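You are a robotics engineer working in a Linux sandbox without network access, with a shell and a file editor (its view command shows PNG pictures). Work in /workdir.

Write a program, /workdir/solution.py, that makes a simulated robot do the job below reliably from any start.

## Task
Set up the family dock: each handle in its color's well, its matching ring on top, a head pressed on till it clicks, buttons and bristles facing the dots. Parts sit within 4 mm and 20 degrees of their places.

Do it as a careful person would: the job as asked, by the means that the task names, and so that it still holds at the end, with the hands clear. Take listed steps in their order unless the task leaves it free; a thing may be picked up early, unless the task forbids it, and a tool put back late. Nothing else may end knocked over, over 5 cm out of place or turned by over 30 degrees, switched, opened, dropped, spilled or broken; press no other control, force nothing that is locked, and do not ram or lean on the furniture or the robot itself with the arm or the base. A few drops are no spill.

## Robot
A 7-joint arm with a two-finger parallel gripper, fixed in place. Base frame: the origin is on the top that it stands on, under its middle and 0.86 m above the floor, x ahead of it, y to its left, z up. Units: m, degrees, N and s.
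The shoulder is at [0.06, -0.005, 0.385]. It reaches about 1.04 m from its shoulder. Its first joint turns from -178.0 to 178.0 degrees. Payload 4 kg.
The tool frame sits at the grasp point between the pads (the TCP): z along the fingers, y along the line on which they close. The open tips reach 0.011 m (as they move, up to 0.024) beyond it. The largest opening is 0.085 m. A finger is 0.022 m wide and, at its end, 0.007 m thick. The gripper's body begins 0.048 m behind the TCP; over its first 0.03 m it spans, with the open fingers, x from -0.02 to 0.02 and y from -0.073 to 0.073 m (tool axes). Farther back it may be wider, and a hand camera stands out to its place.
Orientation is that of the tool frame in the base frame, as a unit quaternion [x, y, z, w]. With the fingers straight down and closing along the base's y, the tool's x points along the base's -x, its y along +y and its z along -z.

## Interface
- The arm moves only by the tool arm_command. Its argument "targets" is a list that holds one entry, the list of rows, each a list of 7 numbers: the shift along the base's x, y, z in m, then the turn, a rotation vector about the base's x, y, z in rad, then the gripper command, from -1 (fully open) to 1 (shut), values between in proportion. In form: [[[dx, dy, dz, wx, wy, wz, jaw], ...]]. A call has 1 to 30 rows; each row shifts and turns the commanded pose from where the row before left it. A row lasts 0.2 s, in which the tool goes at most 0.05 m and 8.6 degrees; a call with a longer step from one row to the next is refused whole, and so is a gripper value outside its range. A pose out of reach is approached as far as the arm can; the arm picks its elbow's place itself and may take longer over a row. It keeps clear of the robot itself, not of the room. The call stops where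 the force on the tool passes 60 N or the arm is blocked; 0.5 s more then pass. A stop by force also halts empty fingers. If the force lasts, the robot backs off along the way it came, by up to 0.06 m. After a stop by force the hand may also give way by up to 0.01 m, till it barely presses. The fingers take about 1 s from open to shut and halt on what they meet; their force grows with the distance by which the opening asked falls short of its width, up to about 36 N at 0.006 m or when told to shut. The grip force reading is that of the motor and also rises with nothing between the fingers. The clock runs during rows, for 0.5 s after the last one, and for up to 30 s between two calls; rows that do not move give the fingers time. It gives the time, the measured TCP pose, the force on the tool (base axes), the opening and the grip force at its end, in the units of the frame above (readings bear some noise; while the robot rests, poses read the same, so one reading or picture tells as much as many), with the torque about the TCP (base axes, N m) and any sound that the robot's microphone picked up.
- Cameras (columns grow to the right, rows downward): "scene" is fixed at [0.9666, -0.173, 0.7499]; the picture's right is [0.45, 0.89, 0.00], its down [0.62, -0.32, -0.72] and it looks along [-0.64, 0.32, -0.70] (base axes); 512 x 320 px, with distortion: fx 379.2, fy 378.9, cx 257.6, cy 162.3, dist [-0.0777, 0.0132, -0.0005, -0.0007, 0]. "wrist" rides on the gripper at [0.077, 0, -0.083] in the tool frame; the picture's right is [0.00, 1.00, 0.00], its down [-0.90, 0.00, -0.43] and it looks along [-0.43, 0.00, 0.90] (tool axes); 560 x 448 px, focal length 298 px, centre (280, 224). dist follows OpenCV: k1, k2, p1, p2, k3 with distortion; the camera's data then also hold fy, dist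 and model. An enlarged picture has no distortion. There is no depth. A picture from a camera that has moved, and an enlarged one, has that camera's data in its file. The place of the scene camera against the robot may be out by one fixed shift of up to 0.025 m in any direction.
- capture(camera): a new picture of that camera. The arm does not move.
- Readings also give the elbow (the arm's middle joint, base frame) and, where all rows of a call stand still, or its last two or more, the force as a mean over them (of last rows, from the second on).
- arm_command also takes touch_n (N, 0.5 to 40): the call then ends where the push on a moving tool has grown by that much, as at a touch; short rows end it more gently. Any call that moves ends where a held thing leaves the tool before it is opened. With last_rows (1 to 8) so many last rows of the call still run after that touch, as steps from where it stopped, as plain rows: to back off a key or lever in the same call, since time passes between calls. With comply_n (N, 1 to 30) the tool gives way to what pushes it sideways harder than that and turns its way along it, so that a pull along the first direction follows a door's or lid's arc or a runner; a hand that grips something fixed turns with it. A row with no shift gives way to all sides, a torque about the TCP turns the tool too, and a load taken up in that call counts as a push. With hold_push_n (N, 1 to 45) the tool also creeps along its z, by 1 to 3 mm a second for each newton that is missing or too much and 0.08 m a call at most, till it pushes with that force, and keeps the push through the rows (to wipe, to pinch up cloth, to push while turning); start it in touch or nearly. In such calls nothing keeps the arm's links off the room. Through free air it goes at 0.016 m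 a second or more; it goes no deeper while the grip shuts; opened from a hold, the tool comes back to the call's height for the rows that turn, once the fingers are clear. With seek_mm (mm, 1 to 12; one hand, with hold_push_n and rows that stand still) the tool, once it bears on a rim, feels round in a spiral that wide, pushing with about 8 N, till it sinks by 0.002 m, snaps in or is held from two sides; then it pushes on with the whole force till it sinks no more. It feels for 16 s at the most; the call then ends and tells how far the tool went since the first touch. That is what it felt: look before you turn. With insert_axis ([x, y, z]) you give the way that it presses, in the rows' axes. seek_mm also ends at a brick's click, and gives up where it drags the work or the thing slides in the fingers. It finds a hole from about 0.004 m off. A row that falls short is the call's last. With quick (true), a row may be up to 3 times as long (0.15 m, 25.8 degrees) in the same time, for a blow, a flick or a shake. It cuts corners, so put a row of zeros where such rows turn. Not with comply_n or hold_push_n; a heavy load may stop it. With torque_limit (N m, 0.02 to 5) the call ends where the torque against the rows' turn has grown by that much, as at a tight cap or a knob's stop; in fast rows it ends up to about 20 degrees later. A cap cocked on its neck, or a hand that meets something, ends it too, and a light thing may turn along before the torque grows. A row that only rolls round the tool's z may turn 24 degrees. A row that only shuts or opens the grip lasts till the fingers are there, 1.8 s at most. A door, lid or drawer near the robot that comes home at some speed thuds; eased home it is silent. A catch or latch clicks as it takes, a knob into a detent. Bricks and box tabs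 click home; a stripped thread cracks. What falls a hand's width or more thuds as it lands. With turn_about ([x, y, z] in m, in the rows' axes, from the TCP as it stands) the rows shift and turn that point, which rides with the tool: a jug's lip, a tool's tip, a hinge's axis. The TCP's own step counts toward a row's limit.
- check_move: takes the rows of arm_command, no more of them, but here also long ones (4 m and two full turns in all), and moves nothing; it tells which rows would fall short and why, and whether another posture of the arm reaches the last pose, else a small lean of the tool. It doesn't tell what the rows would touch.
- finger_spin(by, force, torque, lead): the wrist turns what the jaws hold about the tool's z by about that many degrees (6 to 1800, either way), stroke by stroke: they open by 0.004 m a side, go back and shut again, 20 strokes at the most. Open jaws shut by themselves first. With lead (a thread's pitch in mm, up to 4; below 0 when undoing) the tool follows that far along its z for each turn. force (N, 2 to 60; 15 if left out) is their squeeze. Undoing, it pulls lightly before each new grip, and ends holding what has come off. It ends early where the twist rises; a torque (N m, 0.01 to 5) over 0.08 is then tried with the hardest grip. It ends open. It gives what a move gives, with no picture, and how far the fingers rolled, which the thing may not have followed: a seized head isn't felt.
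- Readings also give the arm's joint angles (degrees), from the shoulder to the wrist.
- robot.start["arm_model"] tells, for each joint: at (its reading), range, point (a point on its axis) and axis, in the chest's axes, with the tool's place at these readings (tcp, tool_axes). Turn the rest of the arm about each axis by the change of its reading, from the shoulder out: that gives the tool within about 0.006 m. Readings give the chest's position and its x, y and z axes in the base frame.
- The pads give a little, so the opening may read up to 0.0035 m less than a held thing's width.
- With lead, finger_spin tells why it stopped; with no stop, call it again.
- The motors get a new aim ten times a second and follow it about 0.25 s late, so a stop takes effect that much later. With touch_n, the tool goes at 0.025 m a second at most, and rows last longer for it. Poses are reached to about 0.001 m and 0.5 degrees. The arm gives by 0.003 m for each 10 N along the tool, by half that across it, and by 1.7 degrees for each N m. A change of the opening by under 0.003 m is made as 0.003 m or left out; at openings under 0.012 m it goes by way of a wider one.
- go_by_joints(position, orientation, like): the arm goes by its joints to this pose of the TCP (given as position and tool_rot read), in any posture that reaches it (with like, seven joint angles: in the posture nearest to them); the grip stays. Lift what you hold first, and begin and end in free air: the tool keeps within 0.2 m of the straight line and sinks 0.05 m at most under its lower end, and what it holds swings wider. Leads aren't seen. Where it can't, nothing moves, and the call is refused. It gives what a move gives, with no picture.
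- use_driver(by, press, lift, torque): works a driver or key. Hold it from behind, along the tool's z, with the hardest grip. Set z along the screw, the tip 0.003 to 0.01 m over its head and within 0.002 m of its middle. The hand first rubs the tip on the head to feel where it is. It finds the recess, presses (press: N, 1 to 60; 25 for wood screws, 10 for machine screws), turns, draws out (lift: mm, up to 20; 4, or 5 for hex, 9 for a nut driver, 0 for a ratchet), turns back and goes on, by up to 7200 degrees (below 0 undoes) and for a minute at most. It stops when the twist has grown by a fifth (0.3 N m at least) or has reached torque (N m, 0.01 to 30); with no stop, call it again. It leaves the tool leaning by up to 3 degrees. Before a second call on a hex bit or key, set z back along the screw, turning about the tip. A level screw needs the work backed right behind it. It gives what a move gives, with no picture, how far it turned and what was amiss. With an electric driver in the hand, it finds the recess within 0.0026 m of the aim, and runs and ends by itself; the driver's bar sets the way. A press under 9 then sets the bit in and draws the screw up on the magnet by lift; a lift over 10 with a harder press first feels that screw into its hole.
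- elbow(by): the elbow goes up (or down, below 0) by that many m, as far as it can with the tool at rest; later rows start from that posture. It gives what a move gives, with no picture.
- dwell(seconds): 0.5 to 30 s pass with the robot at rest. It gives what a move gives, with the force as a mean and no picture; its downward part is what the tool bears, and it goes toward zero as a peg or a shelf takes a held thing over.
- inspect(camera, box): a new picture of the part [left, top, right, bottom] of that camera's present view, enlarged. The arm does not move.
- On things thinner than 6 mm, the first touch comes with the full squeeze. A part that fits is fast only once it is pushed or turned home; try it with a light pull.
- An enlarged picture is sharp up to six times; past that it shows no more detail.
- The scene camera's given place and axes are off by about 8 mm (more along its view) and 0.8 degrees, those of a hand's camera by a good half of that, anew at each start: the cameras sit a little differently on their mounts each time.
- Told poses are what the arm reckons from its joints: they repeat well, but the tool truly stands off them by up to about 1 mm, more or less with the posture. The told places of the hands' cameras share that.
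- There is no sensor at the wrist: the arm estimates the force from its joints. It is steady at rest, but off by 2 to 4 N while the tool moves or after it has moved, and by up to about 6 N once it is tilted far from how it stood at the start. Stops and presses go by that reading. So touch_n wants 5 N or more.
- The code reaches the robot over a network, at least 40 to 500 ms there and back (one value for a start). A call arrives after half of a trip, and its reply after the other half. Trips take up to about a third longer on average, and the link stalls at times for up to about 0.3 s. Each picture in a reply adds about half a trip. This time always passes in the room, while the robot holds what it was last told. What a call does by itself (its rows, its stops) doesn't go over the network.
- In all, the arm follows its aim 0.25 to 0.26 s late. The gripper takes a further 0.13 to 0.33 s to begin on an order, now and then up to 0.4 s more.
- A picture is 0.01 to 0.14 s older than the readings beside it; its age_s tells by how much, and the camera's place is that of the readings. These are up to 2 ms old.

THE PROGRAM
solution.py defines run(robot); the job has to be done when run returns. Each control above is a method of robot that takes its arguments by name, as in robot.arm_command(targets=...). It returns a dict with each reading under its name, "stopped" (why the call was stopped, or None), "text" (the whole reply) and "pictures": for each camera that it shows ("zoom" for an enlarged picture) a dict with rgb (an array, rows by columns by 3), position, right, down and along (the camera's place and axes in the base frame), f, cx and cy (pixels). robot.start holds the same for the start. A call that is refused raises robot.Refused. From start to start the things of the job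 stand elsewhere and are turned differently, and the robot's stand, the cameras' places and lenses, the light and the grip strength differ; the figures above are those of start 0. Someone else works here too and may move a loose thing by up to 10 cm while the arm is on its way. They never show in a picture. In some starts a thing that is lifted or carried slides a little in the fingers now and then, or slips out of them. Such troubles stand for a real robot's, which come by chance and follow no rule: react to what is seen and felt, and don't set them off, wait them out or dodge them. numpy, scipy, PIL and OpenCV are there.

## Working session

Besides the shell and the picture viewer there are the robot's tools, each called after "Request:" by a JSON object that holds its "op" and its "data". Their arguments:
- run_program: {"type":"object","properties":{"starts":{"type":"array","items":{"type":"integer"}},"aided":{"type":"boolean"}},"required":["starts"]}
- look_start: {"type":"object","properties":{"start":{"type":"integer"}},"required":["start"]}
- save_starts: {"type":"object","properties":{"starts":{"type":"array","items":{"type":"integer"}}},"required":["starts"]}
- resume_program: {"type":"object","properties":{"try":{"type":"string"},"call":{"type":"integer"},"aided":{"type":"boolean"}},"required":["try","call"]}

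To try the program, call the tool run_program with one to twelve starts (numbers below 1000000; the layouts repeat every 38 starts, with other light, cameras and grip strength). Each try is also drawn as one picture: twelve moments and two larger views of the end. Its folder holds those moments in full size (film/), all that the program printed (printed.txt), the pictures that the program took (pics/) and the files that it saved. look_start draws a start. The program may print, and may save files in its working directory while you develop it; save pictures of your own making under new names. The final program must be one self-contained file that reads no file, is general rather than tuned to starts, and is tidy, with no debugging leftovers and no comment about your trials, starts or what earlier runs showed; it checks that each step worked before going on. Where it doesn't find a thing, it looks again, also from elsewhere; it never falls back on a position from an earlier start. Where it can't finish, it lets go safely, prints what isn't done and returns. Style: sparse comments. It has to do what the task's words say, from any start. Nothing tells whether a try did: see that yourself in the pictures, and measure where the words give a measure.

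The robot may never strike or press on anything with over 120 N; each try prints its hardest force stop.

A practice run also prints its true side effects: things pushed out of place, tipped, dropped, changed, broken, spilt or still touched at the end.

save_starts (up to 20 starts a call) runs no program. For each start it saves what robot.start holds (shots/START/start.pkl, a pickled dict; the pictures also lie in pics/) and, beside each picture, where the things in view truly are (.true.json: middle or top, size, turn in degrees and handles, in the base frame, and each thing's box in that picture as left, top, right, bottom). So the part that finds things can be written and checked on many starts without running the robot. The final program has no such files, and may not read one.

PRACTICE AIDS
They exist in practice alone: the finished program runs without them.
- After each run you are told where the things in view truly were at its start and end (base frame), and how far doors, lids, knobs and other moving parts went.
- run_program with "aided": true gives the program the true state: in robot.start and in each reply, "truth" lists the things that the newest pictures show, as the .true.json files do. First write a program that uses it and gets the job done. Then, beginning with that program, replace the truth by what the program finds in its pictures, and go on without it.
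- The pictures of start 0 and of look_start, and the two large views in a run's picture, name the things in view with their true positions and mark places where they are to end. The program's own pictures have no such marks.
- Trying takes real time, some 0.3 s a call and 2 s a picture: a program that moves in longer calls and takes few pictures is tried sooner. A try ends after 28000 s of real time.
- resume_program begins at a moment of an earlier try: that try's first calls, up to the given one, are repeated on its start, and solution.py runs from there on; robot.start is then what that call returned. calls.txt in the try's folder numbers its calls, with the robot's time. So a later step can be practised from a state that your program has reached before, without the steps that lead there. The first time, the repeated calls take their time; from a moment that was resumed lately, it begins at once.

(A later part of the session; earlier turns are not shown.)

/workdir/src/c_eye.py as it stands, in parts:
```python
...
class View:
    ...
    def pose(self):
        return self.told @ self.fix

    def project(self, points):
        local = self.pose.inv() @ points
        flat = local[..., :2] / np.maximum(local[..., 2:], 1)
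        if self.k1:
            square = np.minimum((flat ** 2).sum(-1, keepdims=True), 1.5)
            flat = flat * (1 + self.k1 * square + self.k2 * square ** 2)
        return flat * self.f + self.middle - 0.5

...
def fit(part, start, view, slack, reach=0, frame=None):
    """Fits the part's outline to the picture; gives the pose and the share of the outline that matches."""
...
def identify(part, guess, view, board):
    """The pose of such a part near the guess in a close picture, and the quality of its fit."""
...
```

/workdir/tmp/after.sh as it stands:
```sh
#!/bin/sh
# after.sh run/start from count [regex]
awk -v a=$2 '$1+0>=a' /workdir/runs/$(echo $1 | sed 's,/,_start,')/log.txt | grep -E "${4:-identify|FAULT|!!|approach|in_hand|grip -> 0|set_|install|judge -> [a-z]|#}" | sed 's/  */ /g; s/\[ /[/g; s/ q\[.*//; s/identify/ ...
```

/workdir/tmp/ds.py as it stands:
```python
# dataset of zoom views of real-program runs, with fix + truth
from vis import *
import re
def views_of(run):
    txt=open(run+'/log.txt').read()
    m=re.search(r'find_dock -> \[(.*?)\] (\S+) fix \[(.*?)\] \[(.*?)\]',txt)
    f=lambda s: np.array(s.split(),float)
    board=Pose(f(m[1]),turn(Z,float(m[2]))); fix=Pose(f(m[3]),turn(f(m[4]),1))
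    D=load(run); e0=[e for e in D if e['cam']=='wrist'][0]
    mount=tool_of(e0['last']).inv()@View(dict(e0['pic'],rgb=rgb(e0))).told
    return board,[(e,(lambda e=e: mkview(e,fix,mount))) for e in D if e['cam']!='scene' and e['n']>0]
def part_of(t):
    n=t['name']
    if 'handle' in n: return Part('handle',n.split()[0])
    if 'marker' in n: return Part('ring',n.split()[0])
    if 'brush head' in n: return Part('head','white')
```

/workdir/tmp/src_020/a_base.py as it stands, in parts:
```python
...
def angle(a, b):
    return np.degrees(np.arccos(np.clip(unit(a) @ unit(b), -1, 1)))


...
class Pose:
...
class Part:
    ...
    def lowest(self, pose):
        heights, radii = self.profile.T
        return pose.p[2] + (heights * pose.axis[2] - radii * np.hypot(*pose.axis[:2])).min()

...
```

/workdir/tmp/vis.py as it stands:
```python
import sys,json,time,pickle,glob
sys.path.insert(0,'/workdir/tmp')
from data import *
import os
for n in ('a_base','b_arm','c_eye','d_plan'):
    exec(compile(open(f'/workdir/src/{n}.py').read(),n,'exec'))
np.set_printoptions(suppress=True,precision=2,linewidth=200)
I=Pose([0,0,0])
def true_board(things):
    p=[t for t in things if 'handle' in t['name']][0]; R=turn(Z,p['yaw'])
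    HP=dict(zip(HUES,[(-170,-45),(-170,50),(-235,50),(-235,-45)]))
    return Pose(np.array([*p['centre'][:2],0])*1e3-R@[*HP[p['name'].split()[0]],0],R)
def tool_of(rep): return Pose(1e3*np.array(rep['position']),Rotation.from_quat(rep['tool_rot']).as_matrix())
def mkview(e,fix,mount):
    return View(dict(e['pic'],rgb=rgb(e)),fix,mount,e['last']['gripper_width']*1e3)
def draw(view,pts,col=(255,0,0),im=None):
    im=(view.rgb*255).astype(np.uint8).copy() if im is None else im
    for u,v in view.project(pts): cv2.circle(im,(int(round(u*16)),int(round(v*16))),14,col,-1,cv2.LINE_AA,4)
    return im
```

Request:
{"op": "run_program", "data": {"starts": [201,204,207,210,213,216,219,222], "aided": true}}

```text
start 201: the program ran to its end; ended at 710 s after 522 calls; force stops 0; side effects: none; picture: runs/022_start201/film.png
truly, at the start (base frame, m): pink brush handle middle [0.36, 0.15, 0.084], turned 0.0 degrees; pink marker ring middle [0.78, 0.174, 0.016], turned -19.0 degrees; blue brush handle middle [0.36, 0.245, 0.084], turned 0.0 degrees; blue marker ring middle [0.711, 0.227, 0.016], turned 56.0 degrees; green brush handle middle [0.295, 0.245, 0.084], turned 0.0 degrees; green marker ring middle [0.312, 0.089, 0.011], turned -128.0 degrees; purple brush handle middle [0.295, 0.15, 0.084], turned 0.0 degrees; purple marker ring middle [0.643, 0.082, 0.004], turned 23.0 degrees; new brush head middle [0.7, 0.128, 0.05], turned 0.0 degrees; new brush head middle [0.765, 0.128, 0.05], turned 0.0 degrees; new brush head middle [0.7, 0.272, 0.05], turned 0.0 degrees; new brush head middle [0.765, 0.272, 0.05], turned 0.0 degrees; toothbrush parts board middle [0.53, 0.195, 0.015], turned 0.0 degrees; family dock middle [0.53, 0.228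, 0.028], turned 0.0 degrees
truly, at the end (base frame, m): pink brush handle middle [0.446, 0.236, 0.094], turned 2.0 degrees; pink marker ring middle [0.447, 0.237, 0.144], turned -122.0 degrees; blue brush handle middle [0.501, 0.236, 0.094], turned 1.0 degrees; blue marker ring middle [0.502, 0.236, 0.144], turned -95.0 degrees; green brush handle middle [0.558, 0.235, 0.094], turned -18.0 degrees; green marker ring middle [0.559, 0.235, 0.144], turned -178.0 degrees; purple brush handle middle [0.615, 0.236, 0.094], turned 4.0 degrees; purple marker ring middle [0.615, 0.236, 0.144], turned -109.0 degrees; new brush head middle [0.447, 0.234, 0.186], turned 8.0 degrees; new brush head middle [0.502, 0.234, 0.186], turned 7.0 degrees; new brush head middle [0.615, 0.235, 0.186], turned 1.0 degrees; new brush head middle [0.558, 0.233, 0.186], turned -7.0 degrees; family dock middle [0.53, 0.228, 0.028], turned 0.0 degrees; toothbrush parts board middle [0.53, 0.195, 0.015], turned 0.0 degrees; shaker cradle middle [0.502, 0.405, 0.049], turned to -0.0 degrees (shut 0.0, open 8.0); rechargeable battery middle [0.546, 0.436, 0.058], turned 90.0 degrees
truly, parts that move: shaker start key slides from 0 (shut) to 3 (open) mm: -0 at the start, -0 to -0 on the way, -0 at the end; shaker cradle turns from 0 (shut) to 8 (open) degrees: -0 at the start, -0 to -0 on the way, -0 at the end; charger switch turns from 0 (shut) to 50 (open) degrees: -0 at the start, -0 to -0 on the way, -0 at the end; nail lamp timer key slides from 0 (shut) to 3 (open) mm: -0 at the start, -0 to -0 on the way, -0 at the end; brush washer key slides from 0 (shut) to 3 (open) mm: -0 at the start, -0 to -0 on the way, -0 at the end; soap drawer slides from 0 (shut) to 630 (open) mm: 0 at the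 start, 0 to 0 on the way, 0 at the end
Trouble: the arm did not arrive (the held thing left the tool (on purpose))
Trouble: the arm did not arrive (the held thing left the tool (on purpose))
Trouble: the arm did not arrive (the held thing left the tool (on purpose))
The dock is set up.

start 204: the program ran to its end; ended at 1044 s after 632 calls; force stops 0; side effects: none; picture: runs/022_start204/film.png
truly, at the start (base frame, m): pink brush handle middle [0.36, 0.15, 0.084], turned 0.0 degrees; pink marker ring middle [0.531, 0.112, 0.016], turned -146.0 degrees; blue brush handle middle [0.36, 0.245, 0.084], turned 0.0 degrees; blue marker ring middle [0.653, 0.131, 0.016], turned -171.0 degrees; green brush handle middle [0.295, 0.245, 0.084], turned 0.0 degrees; green marker ring middle [0.473, 0.126, 0.016], turned -128.0 degrees; purple brush handle middle [0.295, 0.15, 0.084], turned 0.0 degrees; purple marker ring middle [0.703, 0.216, 0.016], turned -156.0 degrees; new brush head middle [0.7, 0.127, 0.05], turned 0.0 degrees; new brush head middle [0.765, 0.127, 0.05], turned 0.0 degrees; new brush head middle [0.7, 0.271, 0.05], turned 0.0 degrees; new brush head middle [0.765, 0.271, 0.05], turned 0.0 degrees
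truly, at the end (base frame, m): pink brush handle middle [0.445, 0.234, 0.094], turned 0.0 degrees; pink marker ring middle [0.446, 0.234, 0.144], turned 157.0 degrees; blue brush handle middle [0.501, 0.235, 0.094], turned 6.0 degrees; blue marker ring middle [0.502, 0.235, 0.144], turned 132.0 degrees; green brush handle middle [0.557, 0.234, 0.094], turned 0.0 degrees; green marker ring middle [0.558, 0.235, 0.144], turned 23.0 degrees; purple brush handle middle [0.614, 0.235, 0.094], turned 0.0 degrees; purple marker ring middle [0.614, 0.236, 0.144], turned -116.0 degrees; new brush head middle [0.502, 0.233, 0.186], turned 7.0 degrees; new brush head middle [0.446, 0.233, 0.186], turned 6.0 degrees; new brush head middle [0.614, 0.233, 0.186], turned -2.0 degrees; new brush head middle [0.557, 0.233, 0.186], turned -3.0 degrees; family dock middle [0.53, 0.228, 0.028], turned 0.0 degrees; toothbrush parts board middle [0.53, 0.195, 0.015], turned 0.0 degrees; brush washer key middle [0.67, 0.36, 0.038], slid to -0.0 (shut 0.0, open 0.003); shaker start key middle [0.485, 0.361, 0.035], slid to -0.0 (shut 0.0, open 0.003)
truly, parts that move: shaker start key slides from 0 (shut) to 3 (open) mm: -0 at the start, -0 to -0 on the way, -0 at the end; shaker cradle turns from 0 (shut) to 8 (open) degrees: -0 at the start, -0 to -0 on the way, -0 at the end; charger switch turns from 0 (shut) to 50 (open) degrees: -0 at the start, -0 to -0 on the way, -0 at the end; nail lamp timer key slides from 0 (shut) to 3 (open) mm: -0 at the start, -0 to -0 on the way, -0 at the end; brush washer key slides from 0 (shut) to 3 (open) mm: -0 at the start, -0 to -0 on the way, -0 at the end
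Trouble: the arm did not arrive (the held thing left the tool (on purpose))
Trouble: the purple ring is no longer where it was
Trouble: the hand cannot get at the green handle
Trouble: the hand cannot get at the green handle
Trouble: the hand cannot get at the green handle
Trouble: the hand cannot get at the green handle
Trouble: the hand cannot get at the green handle
Trouble: the hand cannot get at the green handle
Trouble: the hand cannot get at the green handle
Trouble: the arm did not arrive (the held thing left the tool (on purpose))
Trouble: the arm did not arrive (the held thing left the tool (on purpose))
The dock is set up.

start 207: the program ran to its end; ended at 938 s after 648 calls; force stops 0; side effects: none; picture: runs/022_start207/film.png
truly, at the start (base frame, m): pink brush handle middle [0.078, 0.361, 0.084], turned 45.0 degrees; pink marker ring middle [0.272, 0.51, 0.016], turned -84.0 degrees; blue brush handle middle [0.011, 0.428, 0.084], turned 45.0 degrees; blue marker ring middle [0.241, 0.427, 0.004], turned 76.0 degrees; green brush handle middle [-0.035, 0.382, 0.084], turned 45.0 degrees; green marker ring middle [0.027, 0.539, 0.004], turned -68.0 degrees; purple brush handle middle [0.032, 0.315, 0.084], turned 45.0 degrees; purple marker ring middle [0.058, 0.576, 0.004], turned 96.0 degrees; new brush head middle [0.334, 0.585, 0.05], turned 45.0 degrees; new brush head middle [0.38, 0.631, 0.05], turned 45.0 degrees; new brush head middle [0.232, 0.687, 0.05], turned 45.0 degrees; new brush head middle [0.278, 0.733, 0.05], turned 45.0 degrees; toothbrush parts board middle [0.166, 0.513, 0.015], turned 45.0 degrees; family dock middle [0.143, 0.536, 0.028], turned 45.0 degrees
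truly, at the end (base frame, m): pink brush handle middle [0.078, 0.482, 0.094], turned 53.0 degrees; pink marker ring middle [0.078, 0.483, 0.144], turned -57.0 degrees; blue brush handle middle [0.118, 0.521, 0.094], turned 48.0 degrees; blue marker ring middle [0.118, 0.52, 0.144], turned -63.0 degrees; green brush handle middle [0.158, 0.561, 0.094], turned 48.0 degrees; green marker ring middle [0.158, 0.561, 0.144], turned 7.0 degrees; purple brush handle middle [0.197, 0.6, 0.094], turned 46.0 degrees; purple marker ring middle [0.197, 0.6, 0.144], turned 173.0 degrees; new brush head middle [0.159, 0.56, 0.186], turned 52.0 degrees; new brush head middle [0.12, 0.52, 0.186], turned 52.0 degrees; new brush head middle [0.199, 0.599, 0.186], turned 45.0 degrees; new brush head middle [0.155, 0.689, 0.009], turned -57.0 degrees; family dock middle [0.143, 0.536, 0.028], turned 45.0 degrees; toothbrush parts board middle [0.166, 0.513, 0.015], turned 45.0 degrees; brush washer key middle [0.148, 0.728, 0.038], slid to -0.0 (shut 0.0, open 0.003); shaker start key middle [0.018, 0.598, 0.035], slid to -0.0 (shut 0.0, open 0.003)
truly, parts that move: shaker start key slides from 0 (shut) to 3 (open) mm: -0 at the start, -0 to -0 on the way, -0 at the end; shaker cradle turns from 0 (shut) to 8 (open) degrees: -0 at the start, -0 to -0 on the way, -0 at the end; brush washer key slides from 0 (shut) to 3 (open) mm: -0 at the start, -0 to -0 on the way, -0 at the end; charger switch turns from 0 (shut) to 50 (open) degrees: -0 at the start, -0 to -0 on the way, -0 at the end
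Trouble: the arm did not arrive (the held thing left the tool (on purpose))
Trouble: the arm did not arrive (the held thing left the tool (on purpose))
Trouble: the arm did not arrive (the held thing left the tool (on purpose))
Trouble: the white head does not sit right in the fingers
Trouble: the arm was stopped (stopped in row 2: the held thing left the tool; the commanded pose is now the measured one)
Trouble: the hand cannot get at the white head
Trouble: the hand cannot get at the white head
Trouble: the hand cannot get at the white head
Trouble: the hand cannot get at the white head
Trouble: the hand cannot get at the white head
Trouble: the hand cannot get at the white head
Trouble: the hand cannot get at the white head
Trouble: the hand cannot get at the white head
Trouble: the hand cannot get at the white head
Trouble: the hand cannot get at the white head
Trouble: the hand cannot get at the white head
Trouble: the hand cannot get at the white head
Not done: the white head is not in its seat

start 210: the program ran to its end; ended at 888 s after 601 calls; force stops 0; side effects: none; picture: runs/022_start210/film.png
truly, at the start (base frame, m): pink brush handle middle [0.31, 0.2, 0.084], turned 0.0 degrees; pink marker ring middle [0.354, 0.13, 0.004], turned -9.0 degrees; blue brush handle middle [0.31, 0.295, 0.084], turned 0.0 degrees; blue marker ring middle [0.287, 0.366, 0.004], turned 28.0 degrees; green brush handle middle [0.245, 0.295, 0.084], turned 0.0 degrees; green marker ring middle [0.668, 0.266, 0.016], turned 56.0 degrees; purple brush handle middle [0.245, 0.2, 0.084], turned 0.0 degrees; purple marker ring middle [0.557, 0.356, 0.01], turned 172.0 degrees; new brush head middle [0.65, 0.178, 0.05], turned 0.0 degrees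; new brush head middle [0.715, 0.178, 0.05], turned 0.0 degrees; new brush head middle [0.65, 0.322, 0.05], turned 0.0 degrees; new brush head middle [0.715, 0.322, 0.05], turned 0.0 degrees; family dock middle [0.48, 0.278, 0.028], turned 0.0 degrees; toothbrush parts board middle [0.48, 0.245, 0.015], turned 0.0 degrees; shaker start key middle [0.435, 0.41, 0.035], slid to -0.0 (shut 0.0, open 0.003); shaker cradle middle [0.452, 0.455, 0.049], turned to -0.0 degrees (shut 0.0, open 8.0)
truly, at the end (base frame, m): pink brush handle middle [0.397, 0.286, 0.094], turned 7.0 degrees; pink marker ring middle [0.397, 0.287, 0.144], turned -134.0 degrees; blue brush handle middle [0.451, 0.286, 0.094], turned 1.0 degrees; blue marker ring middle [0.452, 0.286, 0.144], turned 69.0 degrees; green brush handle middle [0.508, 0.286, 0.094], turned 4.0 degrees; green marker ring middle [0.508, 0.287, 0.144], turned 113.0 degrees; purple brush handle middle [0.564, 0.286, 0.094], turned 3.0 degrees; purple marker ring middle [0.564, 0.287, 0.144], turned 67.0 degrees; new brush head middle [0.508, 0.285, 0.186], turned 7.0 degrees; new brush head middle [0.452, 0.284, 0.186], turned 7.0 degrees; new brush head middle [0.564, 0.284, 0.186], turned 1.0 degrees; new brush head middle [0.397, 0.285, 0.186], turned 5.0 degrees; family dock middle [0.48, 0.278, 0.028], turned 0.0 degrees; toothbrush parts board middle [0.48, 0.245, 0.015], turned 0.0 degrees; shaker start key middle [0.435, 0.41, 0.035], slid to -0.0 (shut 0.0, open 0.003); shaker cradle middle [0.452, 0.455, 0.049], turned to -0.0 degrees (shut 0.0, open 8.0)
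truly, parts that move: shaker start key slides from 0 (shut) to 3 (open) mm: -0 at the start, -0 to -0 on the way, -0 at the end; shaker cradle turns from 0 (shut) to 8 (open) degrees: -0 at the start, -0 to -0 on the way, -0 at the end; brush washer key slides from 0 (shut) to 3 (open) mm: -0 at the start, -0 to -0 on the way, -0 at the end; charger switch turns from 0 (shut) to 50 (open) degrees: -0 at the start, -0 to -0 on the way, -0 at the end
Trouble: the arm did not arrive (the held thing left the tool (on purpose))
Trouble: the arm did not arrive (the held thing left the tool (on purpose))
Trouble: the blue ring does not sit right in the fingers
Trouble: the arm did not arrive (the held thing left the tool (on purpose))
Trouble: the white head does not sit right in the fingers
The dock is set up.

start 213: the program ran to its end; ended at 778 s after 544 calls; force stops 0; side effects: none; picture: runs/022_start213/film.png
truly, at the start (base frame, m): pink brush handle middle [0.31, 0.2, 0.084], turned 0.0 degrees; pink marker ring middle [0.441, 0.365, 0.004], turned 25.0 degrees; blue brush handle middle [0.31, 0.295, 0.084], turned 0.0 degrees; blue marker ring middle [0.286, 0.149, 0.016], turned -40.0 degrees; green brush handle middle [0.245, 0.295, 0.084], turned 0.0 degrees; green marker ring middle [0.775, 0.192, 0.004], turned -172.0 degrees; purple brush handle middle [0.245, 0.2, 0.084], turned 0.0 degrees; purple marker ring middle [0.386, 0.159, 0.016], turned 86.0 degrees; new brush head middle [0.65, 0.178, 0.05], turned 0.0 degrees; new brush head middle [0.715, 0.178, 0.05], turned 0.0 degrees; new brush head middle [0.65, 0.322, 0.05], turned 0.0 degrees; new brush head middle [0.715, 0.322, 0.05], turned 0.0 degrees; family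 dock middle [0.48, 0.278, 0.028], turned 0.0 degrees; toothbrush parts board middle [0.48, 0.245, 0.015], turned 0.0 degrees; shaker start key middle [0.435, 0.41, 0.035], slid to -0.0 (shut 0.0, open 0.003); shaker cradle middle [0.452, 0.455, 0.049], turned to -0.0 degrees (shut 0.0, open 8.0)
truly, at the end (base frame, m): pink brush handle middle [0.396, 0.284, 0.094], turned 6.0 degrees; pink marker ring middle [0.396, 0.285, 0.144], turned -111.0 degrees; blue brush handle middle [0.453, 0.285, 0.094], turned 4.0 degrees; blue marker ring middle [0.453, 0.285, 0.144], turned -65.0 degrees; green brush handle middle [0.509, 0.284, 0.094], turned -3.0 degrees; green marker ring middle [0.509, 0.285, 0.144], turned 143.0 degrees; purple brush handle middle [0.565, 0.286, 0.094], turned 1.0 degrees; purple marker ring middle [0.564, 0.286, 0.144], turned 160.0 degrees; new brush head middle [0.453, 0.284, 0.186], turned 7.0 degrees; new brush head middle [0.396, 0.283, 0.186], turned 7.0 degrees; new brush head middle [0.565, 0.284, 0.186], turned -1.0 degrees; new brush head middle [0.509, 0.283, 0.186], turned -6.0 degrees; family dock middle [0.48, 0.278, 0.028], turned 0.0 degrees; toothbrush parts board middle [0.48, 0.245, 0.015], turned 0.0 degrees; shaker start key middle [0.435, 0.41, 0.035], slid to -0.0 (shut 0.0, open 0.003); shaker cradle middle [0.452, 0.455, 0.049], turned to -0.0 degrees (shut 0.0, open 8.0)
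truly, parts that move: shaker start key slides from 0 (shut) to 3 (open) mm: -0 at the start, -0 to -0 on the way, -0 at the end; shaker cradle turns from 0 (shut) to 8 (open) degrees: -0 at the start, -0 to -0 on the way, -0 at the end; brush washer key slides from 0 (shut) to 3 (open) mm: -0 at the start, -0 to -0 on the way, -0 at the end; charger switch turns from 0 (shut) to 50 (open) degrees: -0 at the start, -0 to -0 on the way, -0 at the end; flosser switch turns from 0 (shut) to 50 (open) degrees: -0 at the start, -0 to -0 on the way, -0 at the end
Trouble: the arm did not arrive (the held thing left the tool (on purpose))
Trouble: the blue ring is no longer where it was
Trouble: the arm did not arrive (the held thing left the tool (on purpose))
Trouble: the arm did not arrive (the held thing left the tool (on purpose))
Trouble: the arm did not arrive (stopped in row 21: the held thing left the tool; the commanded pose is now the measured one)
The dock is set up.

start 216: the program ran to its end; ended at 947 s after 688 calls; force stops 0; side effects: tb handle pink on the floor; picture: runs/022_start216/film.png
truly, at the start (base frame, m): pink brush handle middle [0.31, 0.2, 0.084], turned 0.0 degrees; pink marker ring middle [0.631, 0.283, 0.016], turned -164.0 degrees; blue brush handle middle [0.31, 0.295, 0.084], turned 0.0 degrees; blue marker ring middle [0.521, 0.34, 0.016], turned -108.0 degrees; green brush handle middle [0.245, 0.295, 0.084], turned 0.0 degrees; green marker ring middle [0.195, 0.208, 0.004], turned -62.0 degrees; purple brush handle middle [0.245, 0.2, 0.084], turned 0.0 degrees; purple marker ring middle [0.256, 0.139, 0.011], turned 166.0 degrees; new brush head middle [0.65, 0.178, 0.05], turned 0.0 degrees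; new brush head middle [0.715, 0.178, 0.05], turned 0.0 degrees; new brush head middle [0.65, 0.322, 0.05], turned 0.0 degrees; new brush head middle [0.715, 0.322, 0.05], turned 0.0 degrees; battery charger plug middle [0.28, 0.677, 0.192], turned 0.0 degrees; charger switch middle [0.26, 0.465, 0.027], turned to -0.0 degrees (shut 0.0, open 50.0); shaker cradle middle [0.452, 0.455, 0.049], turned to -0.0 degrees (shut 0.0, open 8.0); battery charger middle [0.3, 0.493, 0.024], turned 0.0 degrees
truly, at the end (base frame, m): pink marker ring middle [0.631, 0.283, 0.016], turned -164.0 degrees; blue brush handle middle [0.453, 0.286, 0.094], turned 3.0 degrees; blue marker ring middle [0.453, 0.286, 0.144], turned 82.0 degrees; green brush handle middle [0.508, 0.286, 0.094], turned 7.0 degrees; green marker ring middle [0.507, 0.286, 0.144], turned 34.0 degrees; purple brush handle middle [0.564, 0.286, 0.094], turned -1.0 degrees; purple marker ring middle [0.565, 0.286, 0.144], turned 37.0 degrees; new brush head middle [0.508, 0.284, 0.186], turned 6.0 degrees; new brush head middle [0.686, 0.156, 0.019], turned -127.0 degrees; new brush head middle [0.453, 0.284, 0.186], turned 7.0 degrees; new brush head middle [0.564, 0.284, 0.186], turned -3.0 degrees; family dock middle [0.48, 0.278, 0.028], turned 0.0 degrees; toothbrush parts board middle [0.48, 0.245, 0.015], turned 0.0 degrees; shaker start key middle [0.435, 0.41, 0.035], slid to -0.0 (shut 0.0, open 0.003); shaker cradle middle [0.452, 0.455, 0.049], turned to -0.0 degrees (shut 0.0, open 8.0); brush washer key middle [0.62, 0.41, 0.038], slid to -0.0 (shut 0.0, open 0.003)
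truly, parts that move: charger switch turns from 0 (shut) to 50 (open) degrees: -0 at the start, -0 to -0 on the way, -0 at the end; shaker cradle turns from 0 (shut) to 8 (open) degrees: -0 at the start, -0 to -0 on the way, -0 at the end; shaker start key slides from 0 (shut) to 3 (open) mm: -0 at the start, -0 to -0 on the way, -0 at the end; brush washer key slides from 0 (shut) to 3 (open) mm: -0 at the start, -0 to -0 on the way, -0 at the end; nail lamp timer key slides from 0 (shut) to 3 (open) mm: -0 at the start, -0 to -0 on the way, -0 at the end
Trouble: the arm did not arrive (the held thing left the tool (on purpose))
Trouble: the purple handle does not face its dot
Trouble: the pink handle was not found
Trouble: the pink handle was not found
Trouble: the arm did not arrive (the held thing left the tool (on purpose))
Trouble: the arm did not arrive (the held thing left the tool (on purpose))
Not done: the pink handle is not in its seat; the pink ring is not in its seat; the white head is not in its seat

start 219: the program ran to its end; ended at 774 s after 492 calls; force stops 0; side effects: none; picture: runs/022_start219/film.png
truly, at the start (base frame, m): pink brush handle middle [0.26, 0.2, 0.084], turned 0.0 degrees; pink marker ring middle [0.488, 0.179, 0.016], turned -15.0 degrees; blue brush handle middle [0.26, 0.295, 0.084], turned 0.0 degrees; blue marker ring middle [0.706, 0.192, 0.011], turned -147.0 degrees; green brush handle middle [0.195, 0.295, 0.084], turned 0.0 degrees; green marker ring middle [0.396, 0.372, 0.004], turned -139.0 degrees; purple brush handle middle [0.195, 0.2, 0.084], turned 0.0 degrees; purple marker ring middle [0.47, 0.133, 0.004], turned -90.0 degrees; new brush head middle [0.6, 0.177, 0.05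], turned 0.0 degrees; new brush head middle [0.665, 0.178, 0.05], turned 0.0 degrees; new brush head middle [0.6, 0.321, 0.05], turned 0.0 degrees; new brush head middle [0.665, 0.322, 0.05], turned 0.0 degrees
truly, at the end (base frame, m): pink brush handle middle [0.346, 0.285, 0.094], turned 3.0 degrees; pink marker ring middle [0.345, 0.285, 0.144], turned 171.0 degrees; blue brush handle middle [0.402, 0.285, 0.094], turned 0.0 degrees; blue marker ring middle [0.402, 0.285, 0.144], turned 62.0 degrees; green brush handle middle [0.458, 0.284, 0.094], turned 1.0 degrees; green marker ring middle [0.457, 0.285, 0.144], turned -6.0 degrees; purple brush handle middle [0.513, 0.285, 0.094], turned 0.0 degrees; purple marker ring middle [0.514, 0.285, 0.144], turned 133.0 degrees; new brush head middle [0.346, 0.283, 0.186], turned 7.0 degrees; new brush head middle [0.402, 0.283, 0.186], turned 8.0 degrees; new brush head middle [0.513, 0.283, 0.186], turned 1.0 degrees; new brush head middle [0.458, 0.283, 0.186], turned 6.0 degrees; family dock middle [0.43, 0.278, 0.028], turned 0.0 degrees; toothbrush parts board middle [0.43, 0.245, 0.015], turned 0.0 degrees; shaker start key middle [0.385, 0.41, 0.035], slid to -0.0 (shut 0.0, open 0.003); shaker cradle middle [0.402, 0.455, 0.049], turned to -0.0 degrees (shut 0.0, open 8.0)
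truly, parts that move: shaker start key slides from 0 (shut) to 3 (open) mm: -0 at the start, -0 to -0 on the way, -0 at the end; shaker cradle turns from 0 (shut) to 8 (open) degrees: -0 at the start, -0 to -0 on the way, -0 at the end; brush washer key slides from 0 (shut) to 3 (open) mm: -0 at the start, -0 to -0 on the way, -0 at the end
Trouble: the arm did not arrive (the held thing left the tool (on purpose))
Trouble: the blue ring does not sit right in the fingers
Trouble: the arm did not arrive (the held thing left the tool (on purpose))
The dock is set up.

start 222: the program ran to its end; ended at 928 s after 493 calls; force stops 0; side effects: none; picture: runs/022_start222/film.png
truly, at the start (base frame, m): pink brush handle middle [0.31, 0.2, 0.084], turned 0.0 degrees; pink marker ring middle [0.272, 0.14, 0.012], turned 179.0 degrees; blue brush handle middle [0.31, 0.295, 0.084], turned 0.0 degrees; blue marker ring middle [0.355, 0.146, 0.016], turned 135.0 degrees; green brush handle middle [0.245, 0.295, 0.084], turned 0.0 degrees; green marker ring middle [0.581, 0.358, 0.004], turned -80.0 degrees; purple brush handle middle [0.245, 0.2, 0.084], turned 0.0 degrees; purple marker ring middle [0.634, 0.278, 0.016], turned -139.0 degrees; new brush head middle [0.65, 0.178, 0.05], turned 0.0 degrees; new brush head middle [0.715, 0.178, 0.05], turned 0.0 degrees; new brush head middle [0.65, 0.322, 0.05], turned 0.0 degrees; new brush head middle [0.715, 0.322, 0.05], turned 0.0 degrees; family dock middle [0.48, 0.278, 0.028], turned 0.0 degrees; toothbrush parts board middle [0.48, 0.245, 0.015], turned 0.0 degrees; brush washer key middle [0.62, 0.41, 0.038], slid to -0.0 (shut 0.0, open 0.003); shaker start key middle [0.435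, 0.41, 0.035], slid to -0.0 (shut 0.0, open 0.003)
truly, at the end (base frame, m): pink brush handle middle [0.397, 0.285, 0.094], turned 0.0 degrees; pink marker ring middle [0.397, 0.285, 0.144], turned -77.0 degrees; blue brush handle middle [0.451, 0.285, 0.094], turned 0.0 degrees; blue marker ring middle [0.452, 0.285, 0.144], turned -179.0 degrees; green brush handle middle [0.508, 0.284, 0.094], turned 2.0 degrees; green marker ring middle [0.508, 0.285, 0.144], turned -147.0 degrees; purple brush handle middle [0.563, 0.286, 0.094], turned 1.0 degrees; purple marker ring middle [0.564, 0.287, 0.144], turned 21.0 degrees; new brush head middle [0.508, 0.283, 0.186], turned 8.0 degrees; new brush head middle [0.451, 0.283, 0.186], turned 8.0 degrees; new brush head middle [0.563, 0.284, 0.186], turned -2.0 degrees; new brush head middle [0.397, 0.283, 0.186], turned 6.0 degrees; family dock middle [0.48, 0.278, 0.028], turned 0.0 degrees; toothbrush parts board middle [0.48, 0.245, 0.015], turned 0.0 degrees; brush washer key middle [0.62, 0.41, 0.038], slid to -0.0 (shut 0.0, open 0.003); shaker start key middle [0.435, 0.41, 0.035], slid to -0.0 (shut 0.0, open 0.003)
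truly, parts that move: brush washer key slides from 0 (shut) to 3 (open) mm: -0 at the start, -0 to -0 on the way, -0 at the end; shaker start key slides from 0 (shut) to 3 (open) mm: -0 at the start, -0 to -0 on the way, -0 at the end; shaker cradle turns from 0 (shut) to 8 (open) degrees: -0 at the start, -0 to -0 on the way, -0 at the end; charger switch turns from 0 (shut) to 50 (open) degrees: -0 at the start, -0 to -0 on the way, -0 at the end; nail lamp timer key slides from 0 (shut) to 3 (open) mm: -0 at the start, -0 to -0 on the way, -0 at the end; flosser switch turns from 0 (shut) to 50 (open) degrees: -0 at the start, -0 to -0 on the way, -0 at the end
Trouble: row 1 steps farther than a row can; nothing moved
Trouble: the blue ring is no longer where it was
Trouble: the arm did not arrive (the held thing left the tool (on purpose))
Trouble: the arm did not arrive (the held thing left the tool (on purpose))
The dock is set up.
```

```bash
cd /workdir; echo 201; grep -E "FAULT|green handle|judge -> [a-z]" runs/022_start201/log.txt | sed 's/  */ /g; s/\[ /[/g' | cut -c1-150 | head -30; grep -A1 "upright_fit green handle" runs/022_start201/log.txt | grep facing; echo 222; grep -B4 -A3 "farther" runs/022_start222/log.txt | cut -c1-160; echo 204; tmp/after.sh 022/204 40 30 "FAULT|green handle|set_aside|!!|approach"
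```

```text
201
25 identify green handle q0.91 c[-234.5 49.7 84. ] t0 y-0 | true d[-0.4 -0.8 -0. ] t0 y0
73 install green handle 2
76 identify green handle q0.95 c[-234.8 49.5 84. ] t0 y0 | true d[0.3 -0.5 -0. ] t0 y0
80 FAULT green handle
96 upright_fit green handle q0.92 d[0.4 0.6 0.6] c[28.3 40.4 94.6] t0 y-0 | true d[0.3 -0.2 -0.6] t0 y-12
96 check green handle
97 upright_fit green handle q0.90 d[0.3 0.2 -0.2] c[28.3 40.6 93.8] t0 y0 | true d[0.2 -0.4 0.2] t0 y-12
176 FAULT blue ring
348 FAULT white head
494 check green handle
495 upright_fit green handle q0.94 d[-0.5 -0.7 1.1] c[27.4 39.1 95.1] t0 y-0 | true d[0.2 0.1 -1.1] t0 y-18
495 judge -> does not face its dot
498 upright_fit green handle q0.89 d[-0.4 -0.6 0.8] c[27.6 39.3 94.8] t0 y-0 | true d[-0. -0.1 -0.8] t0 y-18
498 judge -> does not face its dot
501 upright_fit green handle q0.93 d[-2.5 1.9 -0.6] c[25.4 42. 93.4] t0 y0 | true d[2.1 -2.8 0.6] t0 y-18
510 judge -> does not show its face
516 judge -> does not show its face
97     facing -12
495     facing -18
498     facing -18
501     facing -12
222
74     lower -> -0.5 side [0.5 0. ] F[-1.2 -0.3 -0.6] w40.1
75     grip -> 0 w24.0
76   FAULT blue handle
78    # stopped in row 4: the held thing left the tool; the commanded pose is now the measured one  [-0.1, 0.4, 0.7]
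79   !! Refused row 1 steps farther than a row can; nothing moved
79  let_go
80     grip -> 0 w0.0
81     grip -> 40.0 w40.1
204
57 approach -> cost 4 yaw -49 lean 0 open 40.0 at [-0. 0. 41.1]
72 install green handle 2
75 id green handle q0.94 c[-234.8 50.2 84. ] t0 y-0  d[0.1 0.8 0.1] t0 y-0
75 approach -> cost 4 yaw -49 lean 0 open 40.0 at [-0. 0. 41.1]
79 FAULT green handle
82 !! Trouble the arm did not arrive (the held thing left the tool (on purpose))
95 upright_fit green handle q0.00 d[0. 0. 0.] c[28. 40. 94.] t0 y0  d[-149.4 121.7 -80.9] t91 y62
102 id green handle q0.91 c[-123.8 157.7 17.2] t87 y60  d[2.4 4. -4.1] t91 y62
103 id green handle q0.75 c[-124.1 158.3 16.7] t87 y60  d[2.7 3.4 -3.6] t91 y62
148 set_aside purple ring
152 !! Trouble the purple ring is no longer where it was
158 set_aside green handle
161 id green handle q0.78 c[-120.4 159.9 14.1] t89 y63  d[-1. 1.8 -1.1] t91 y62
161 !! Trouble the hand cannot get at the green handle
165 upright_fit green handle q0.00 d[0. 0. 0.] c[28. 40. 94.] t0 y0  d[-149.4 121.7 -80.9] t91 y62
169 id green handle q0.79 c[-122.2 157.7 19.2] t85 y61  d[0.8 4. -6.1] t91 y62
172 approach -> cost 4 yaw -75 lean 0 open 40.0 at [-0. 0. 41.1]
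187 set_aside green handle
190 id green handle q0.87 c[-120.9 160.1 13.6] t90 y64  d[-0.9 1.7 -0.5] t91 y62
190 !! Trouble the hand cannot get at the green handle
194 upright_fit green handle q0.00 d[0. 0. 0.] c[28. 40. 94.] t0 y0  d[-149.7 121.8 -80.9] t91 y62
198 id green handle q0.81 c[-121.9 159.8 15. ] t89 y63  d[0.2 2. -1.9] t91 y62
198 set_aside green handle
201 id green handle q0.80 c[-120.5 160.1 14.1] t90 y64  d[-1.2 1.7 -1. ] t91 y62
201 !! Trouble the hand cannot get at the green handle
205 upright_fit green handle q0.00 d[0. 0. 0.] c[28. 40. 94.] t0 y0  d[-149.7 121.8 -80.9] t91 y62
209 id green handle q0.81 c[-122.1 159.6 14.8] t89 y63  d[0.3 2.2 -1.7] t91 y62
209 set_aside green handle
212 id green handle q0.72 c[-120.8 160.3 13.8] t90 y64  d[-1. 1.5 -0.8] t91 y62
212 !! Trouble the hand cannot get at the green handle
```

```bash
cd /workdir; n=$(grep "FAULT white" runs/022_start207/log.txt | awk '{print $1}'); tmp/after.sh 022/207 $n 26 "FAULT|head q(0.[7-9]|1.0)|set_aside|!!|approach|grip -> 0|lower"; echo; n=$(grep "FAULT white" runs/022_start210/log.txt | awk '{print $1}'); tmp/after.sh 022/210 $n 22 "FAULT|head q(0.[7-9]|1.0)|set_aside|!!|approach|grip -> 0"; echo; n=$(grep "FAULT.* ring" runs/022_start210/log.txt | awk '{print $1}'); tmp/after.sh 022/210 $n 12 "FAULT|ring q(0.[6-9]|1.0)|set_aside|!!|approach|grip -> 0"
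```

```text
339 FAULT white head
342 !! Trouble the arm did not arrive (the held thing left the tool (on purpose))
343 grip -> 0 w0.0
359 id white head q1.00 c[169.8 -66.1 49.5] t0 y0  d[-1.3 -1.6 0.5] t0 y-0
360 id white head q0.96 c[234.8 -66.2 49.5] t0 y0  d[-1.2 -1.6 0.5] t0 y-0
361 id white head q0.96 c[119.9 113.8 20.1] t99 y-128  d[0.1 4.6 -6.1] t99 y-115
364 id white head q0.97 c[169.9 -66.2 49.5] t0 y0  d[-1.4 -1.5 0.5] t0 y-0
364 approach -> cost 8 yaw -62 lean 8 open 30.0 at [3.6 0. -6.8]
366 lower -> 0.0 side [0.6 0. ] F[-0.7 0.9 2.5] w30.0
367 grip -> 0 w14.8
371 in_hand white head q1.00 d[-0.1 -0.4 -0.1] a0.1/0 c[28.4 39.7 248. ] t0 y7  d[-1.2 -1.2 0. ] t0 y5
375 lower -> 27.3 side [0.3 0.6] F[-1.9 0.2 4.5] w14.8
389 upright_fit white head q0.97 d[0.4 -0.9 0.3] c[28.1 39.2 185.8] t1 y0  d[-1. -0.6 0.1] t0 y7
392 id white head q0.97 c[235. -66.4 49.5] t0 y0  d[-1.5 -1.4 0.5] t0 y-0
392 approach -> cost 11 yaw -62 lean 8 open 30.0 at [3.6 0. -6.8]
394 lower -> -0.1 side [0.2 0.1] F[-1.9 0.8 1.4] w30.0
395 grip -> 0 w14.8
399 in_hand white head q0.97 d[-0.1 -0.4 -0.2] a0.1/0 c[-27.9 40.3 248.6] t0 y7  d[-0.8 -1. 0.4] t0 y5
403 lower -> 25.8 side [0.5 1. ] F[-1. 1. -0.6] w14.8
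415 upright_fit white head q0.98 d[0.2 -1.2 0.5] c[-28.5 39. 186. ] t0 y0  d[-0.3 -1.6 -0. ] t0 y7
415 set_aside white head
418 id white head q0.99 c[122.7 113.7 20.1] t99 y-128  d[-2.8 4. -6.1] t99 y-115
418 approach -> cost 57 yaw -27 lean 33 open 31.0 at [-23. 0. 46.]
420 lower -> 1.2 side [-0.3 0.5] F[0.5 -0.8 3.1] w30.0
422 grip -> 0 w0.0
422 !! Trouble the white head does not sit right in the fingers

378 FAULT white head
381 !! Trouble the arm did not arrive (the held thing left the tool (on purpose))
382 grip -> 0 w0.0
398 id white head q1.00 c[169.9 -66. 49.5] t0 y0  d[0.2 -1.6 0.2] t0 y-0
399 id white head q1.00 c[234.9 -66. 49.5] t0 y0  d[0.3 -1.6 0.2] t0 y-0
408 id white head q0.97 c[82.5 114.9 22.1] t102 y-163  d[1. -2.4 -7.4] t103 y-129
412 id white head q0.97 c[170. -66.1 49.5] t0 y-0  d[0.1 -1.5 0.2] t0 y-0
412 approach -> cost 8 yaw -62 lean 8 open 30.0 at [3.6 0. -6.8]
415 grip -> 0 w14.8
419 in_hand white head q0.97 d[-0.1 0.5 0.1] a0.1/0 c[27.6 40.8 248.9] t0 y7  d[0.7 -1.2 -0.2] t0 y7
435 upright_fit white head q0.99 d[-0.6 0.6 0.6] c[27.5 40.5 186.1] t0 y0  d[0.9 -1.1 -0.3] t0 y7
438 id white head q1.00 c[235.1 -66.2 49.5] t0 y2  d[0.3 -1.4 0.2] t0 y-0
438 approach -> cost 8 yaw -62 lean 8 open 30.0 at [3.6 -0. -6.8]
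441 grip -> 0 w14.8
445 in_hand white head q1.00 d[-0.4 0.4 3. ] a0.1/0 c[-28.7 40.1 244.4] t0 y7  d[1.1 -2.6 2.4] t0 y7
462 upright_fit white head q0.96 d[-0.4 0.1 0.5] c[-28.2 40.3 186. ] t0 y-0  d[0.6 -1.9 -0.3] t0 y7
462 set_aside white head
466 id white head q1.00 c[81.6 113.4 17.5] t102 y-143  d[1.8 -1. -2.8] t102 y-135
466 approach -> cost 44 yaw 107 lean 21 open 24.0 at [7.5 -0. 24.6]
470 grip -> 0 w0.0
470 !! Trouble the white head does not sit right in the fingers
471 grip -> 0 w0.0

209 FAULT pink ring
212 !! Trouble the arm did not arrive (the held thing left the tool (on purpose))
213 grip -> 0 w0.0
219 upright_fit pink ring q0.83 d[0. 1.4 -0.3] c[-83.9 41.4 143.7] t0 y0
220 upright_fit pink ring q0.84 d[0. 1.4 -0.3] c[-84. 41.4 143.7] t0 y-0
235 id green ring q0.99 c[187.6 20.8 16. ] t0 y0
254 id blue ring q0.93 c[-193. 120.6 4. ] t0 y0
269 id purple ring q0.96 c[50.8 -162.7 4. ] t0 y-0
277 id blue ring q0.93 c[-193.1 121. 4. ] t0 y0
277 approach -> cost 2 yaw 90 lean 0 open 32.0 at [0. -0. 22.5]
280 grip -> 0 w0.0
280 !! Trouble the blue ring does not sit right in the fingers
```

```bash
cd /workdir/tmp; cat > t34.py <<'EOF'
from ds import *
import sys
np.set_printoptions(suppress=True,precision=1)
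for r in sys.argv[1:]:
    B,V=views_of(r); out=[]; last=None
    for e,mk in V:
        if e['cam']!='zoom' or not e['tag'].startswith(('search','set_aside')): continue
        T=[t for t in e['truth'] if 'brush head' in t['name'] and 60<t['tilt']<120 and t['centre'][2]<.07]
        if not T: continue
        v=mk(); t=T[0]; c=np.array(t['centre'])*1e3
        if np.linalg.norm(v.project(c)-v.size/2)>70: continue
        key=(tuple(c.round()),tuple((v.pose.p/10).round()))
        if key==last: continue
        last=key
        p=part_of(t); pose,q=identify(p,Pose(c-37*Z,B.R),v,B)
        if q<.7: continue
        free,q2=fit(p,pose,v,np.r_[6,6,8,5,5,5],2)
        for _ in range(2): free,q2=fit(p,free,v,np.r_[6,6,8,5,5,5],0)
        f=lambda P: f"{(c-P@(37.5*Z))@B.R} t{angle(P.axis,Z)-t['tilt']:.0f} low{p.lowest(P):.0f}"
        print(r[-9:],e['n'],e['tag'][:6],'tilt',t['tilt'],'dist %.0f'%np.linalg.norm(v.pose.p-c),'q%.2f'%q,f(pose),'| free q%.2f'%q2,f(free))
        out.append(1)
        if len(out)>=5: break
EOF
(python3 t34.py /workdir/runs/022_start2{01,04,07,10} /workdir/runs/020_start63 > o1.txt & python3 t34.py /workdir/runs/022_start2{13,16,19,22} /workdir/runs/016_start{1,12,29,33,4,8} > o2.txt; wait); cat o1.txt o2.txt | sed 's/  */ /g; s/\[ /[/g'
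```

```text
_start201 366 search tilt 92 dist 288 q1.00 [-1. -0.7 0.3] t-1 low12 | free q1.00 [-1.1 -0.7 1.3] t-1 low11
_start201 407 set_as tilt 92 dist 197 q0.91 [-1.2 -0.3 0.6] t-1 low12 | free q0.91 [-1.2 -0.4 0.7] t-1 low12
_start201 424 set_as tilt 92 dist 215 q1.00 [-0. -2.6 -0.1] t-2 low-0 | free q1.00 [0.1 -2.6 -1.3] t-2 low1
_start201 442 set_as tilt 92 dist 215 q0.99 [2. 0.1 0.1] t-2 low-0 | free q0.99 [2. 0.1 -0.5] t-2 low1
_start204 537 search tilt 95 dist 289 q1.00 [0.9 -0.4 1.9] t-1 low12 | free q1.00 [1.1 -0.2 0.6] t-1 low13
_start204 540 set_as tilt 95 dist 213 q0.84 [0.9 0.1 2.3] t0 low12 | free q0.84 [0.5 1. 0.7] t0 low13
_start204 557 set_as tilt 95 dist 216 q0.97 [0.9 0.7 1.8] t-1 low-0 | free q0.97 [1. 0.7 -0.1] t-1 low2
_start207 418 set_as tilt 99 dist 208 q0.99 [-2.8 4.1 -6.1] t-0 low12 | free q0.99 [0.4 1.2 -2. ] t-0 low8
_start207 436 set_as tilt 98 dist 214 q0.98 [-2.5 2.8 -5.6] t-0 low12 | free q0.98 [-0.5 0.9 -2.2] t-0 low9
_start207 452 search tilt 86 dist 341 q1.00 [-0.7 0.4 -2.3] t-1 low0 | free q1.00 [-0.9 1.7 -4.4] t-1 low2
_start207 460 search tilt 86 dist 380 q0.96 [-0.8 3.5 -5.4] t-6 low-0 | free q0.96 [-0.9 4.7 -6.8] t-6 low1
_start207 468 search tilt 86 dist 424 q0.94 [-0.8 0.4 -1.4] t0 low0 | free q0.93 [-1. 2. -3.] t0 low2
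_start210 408 search tilt 103 dist 304 q0.97 [1.1 -2.5 -7.4] t-1 low12 | free q0.96 [1.7 -1.5 -4.4] t-1 low9
_start210 466 set_as tilt 102 dist 190 q1.00 [2. -1. -2.8] t-1 low8 | free q1.00 [1.9 -0.9 -2.5] t-0 low8
_start210 495 search tilt 105 dist 448 q0.80 [2.8 -1.7 3.3] t-1 low0 | free q0.79 [1.7 0.2 -1. ] t-1 low4
_start210 502 search tilt 105 dist 445 q0.99 [6.8 -0.9 -8.7] t-1 low12 | free q0.98 [3.9 -0.5 -3.5] t-1 low7
_start210 505 set_as tilt 105 dist 196 q1.00 [2.5 -0.8 -2.6] t-2 low6 | free q1.00 [2.4 -0.7 -2.3] t-1 low6
0_start63 332 set_as tilt 85 dist 205 q1.00 [-0. -0.4 -2.4] t-1 low12 | free q1.00 [0. -0.4 -2.4] t-1 low12
_start213 415 search tilt 90 dist 290 q1.00 [-0.4 1.9 -1.9] t-1 low12 | free q1.00 [-0.3 2.8 -4.1] t-1 low14
_start213 418 set_as tilt 90 dist 167 q1.00 [-0.1 1.5 -0.7] t0 low12 | free q1.00 [-0.7 1.6 -1.3] t1 low12
_start213 443 set_as tilt 85 dist 201 q1.00 [0.2 0.5 -3. ] t-1 low-0 | free q1.00 [-0. 0.4 -4.8] t-1 low2
_start213 461 search tilt 93 dist 340 q1.00 [-2.1 1.9 -0.6] t-2 low-0 | free q1.00 [-2.5 4.4 -4.3] t-2 low4
_start213 465 set_as tilt 93 dist 202 q1.00 [-1.6 1.8 0.1] t-1 low-0 | free q1.00 [-1.6 1.7 -2.2] t-1 low2
_start216 636 search tilt 97 dist 291 q1.00 [-1. 0.4 0.9] t-2 low12 | free q1.00 [-1. 1.2 -1.4] t-2 low14
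_start219 381 search tilt 85 dist 281 q1.00 [-1.5 0.6 -3.3] t-2 low12 | free q1.00 [-1.3 1.1 -5.5] t-2 low14
_start219 419 set_as tilt 85 dist 164 q1.00 [-2. -0.4 -2.3] t-0 low12 | free q1.00 [-1.4 -0.7 -1.7] t-0 low11
```

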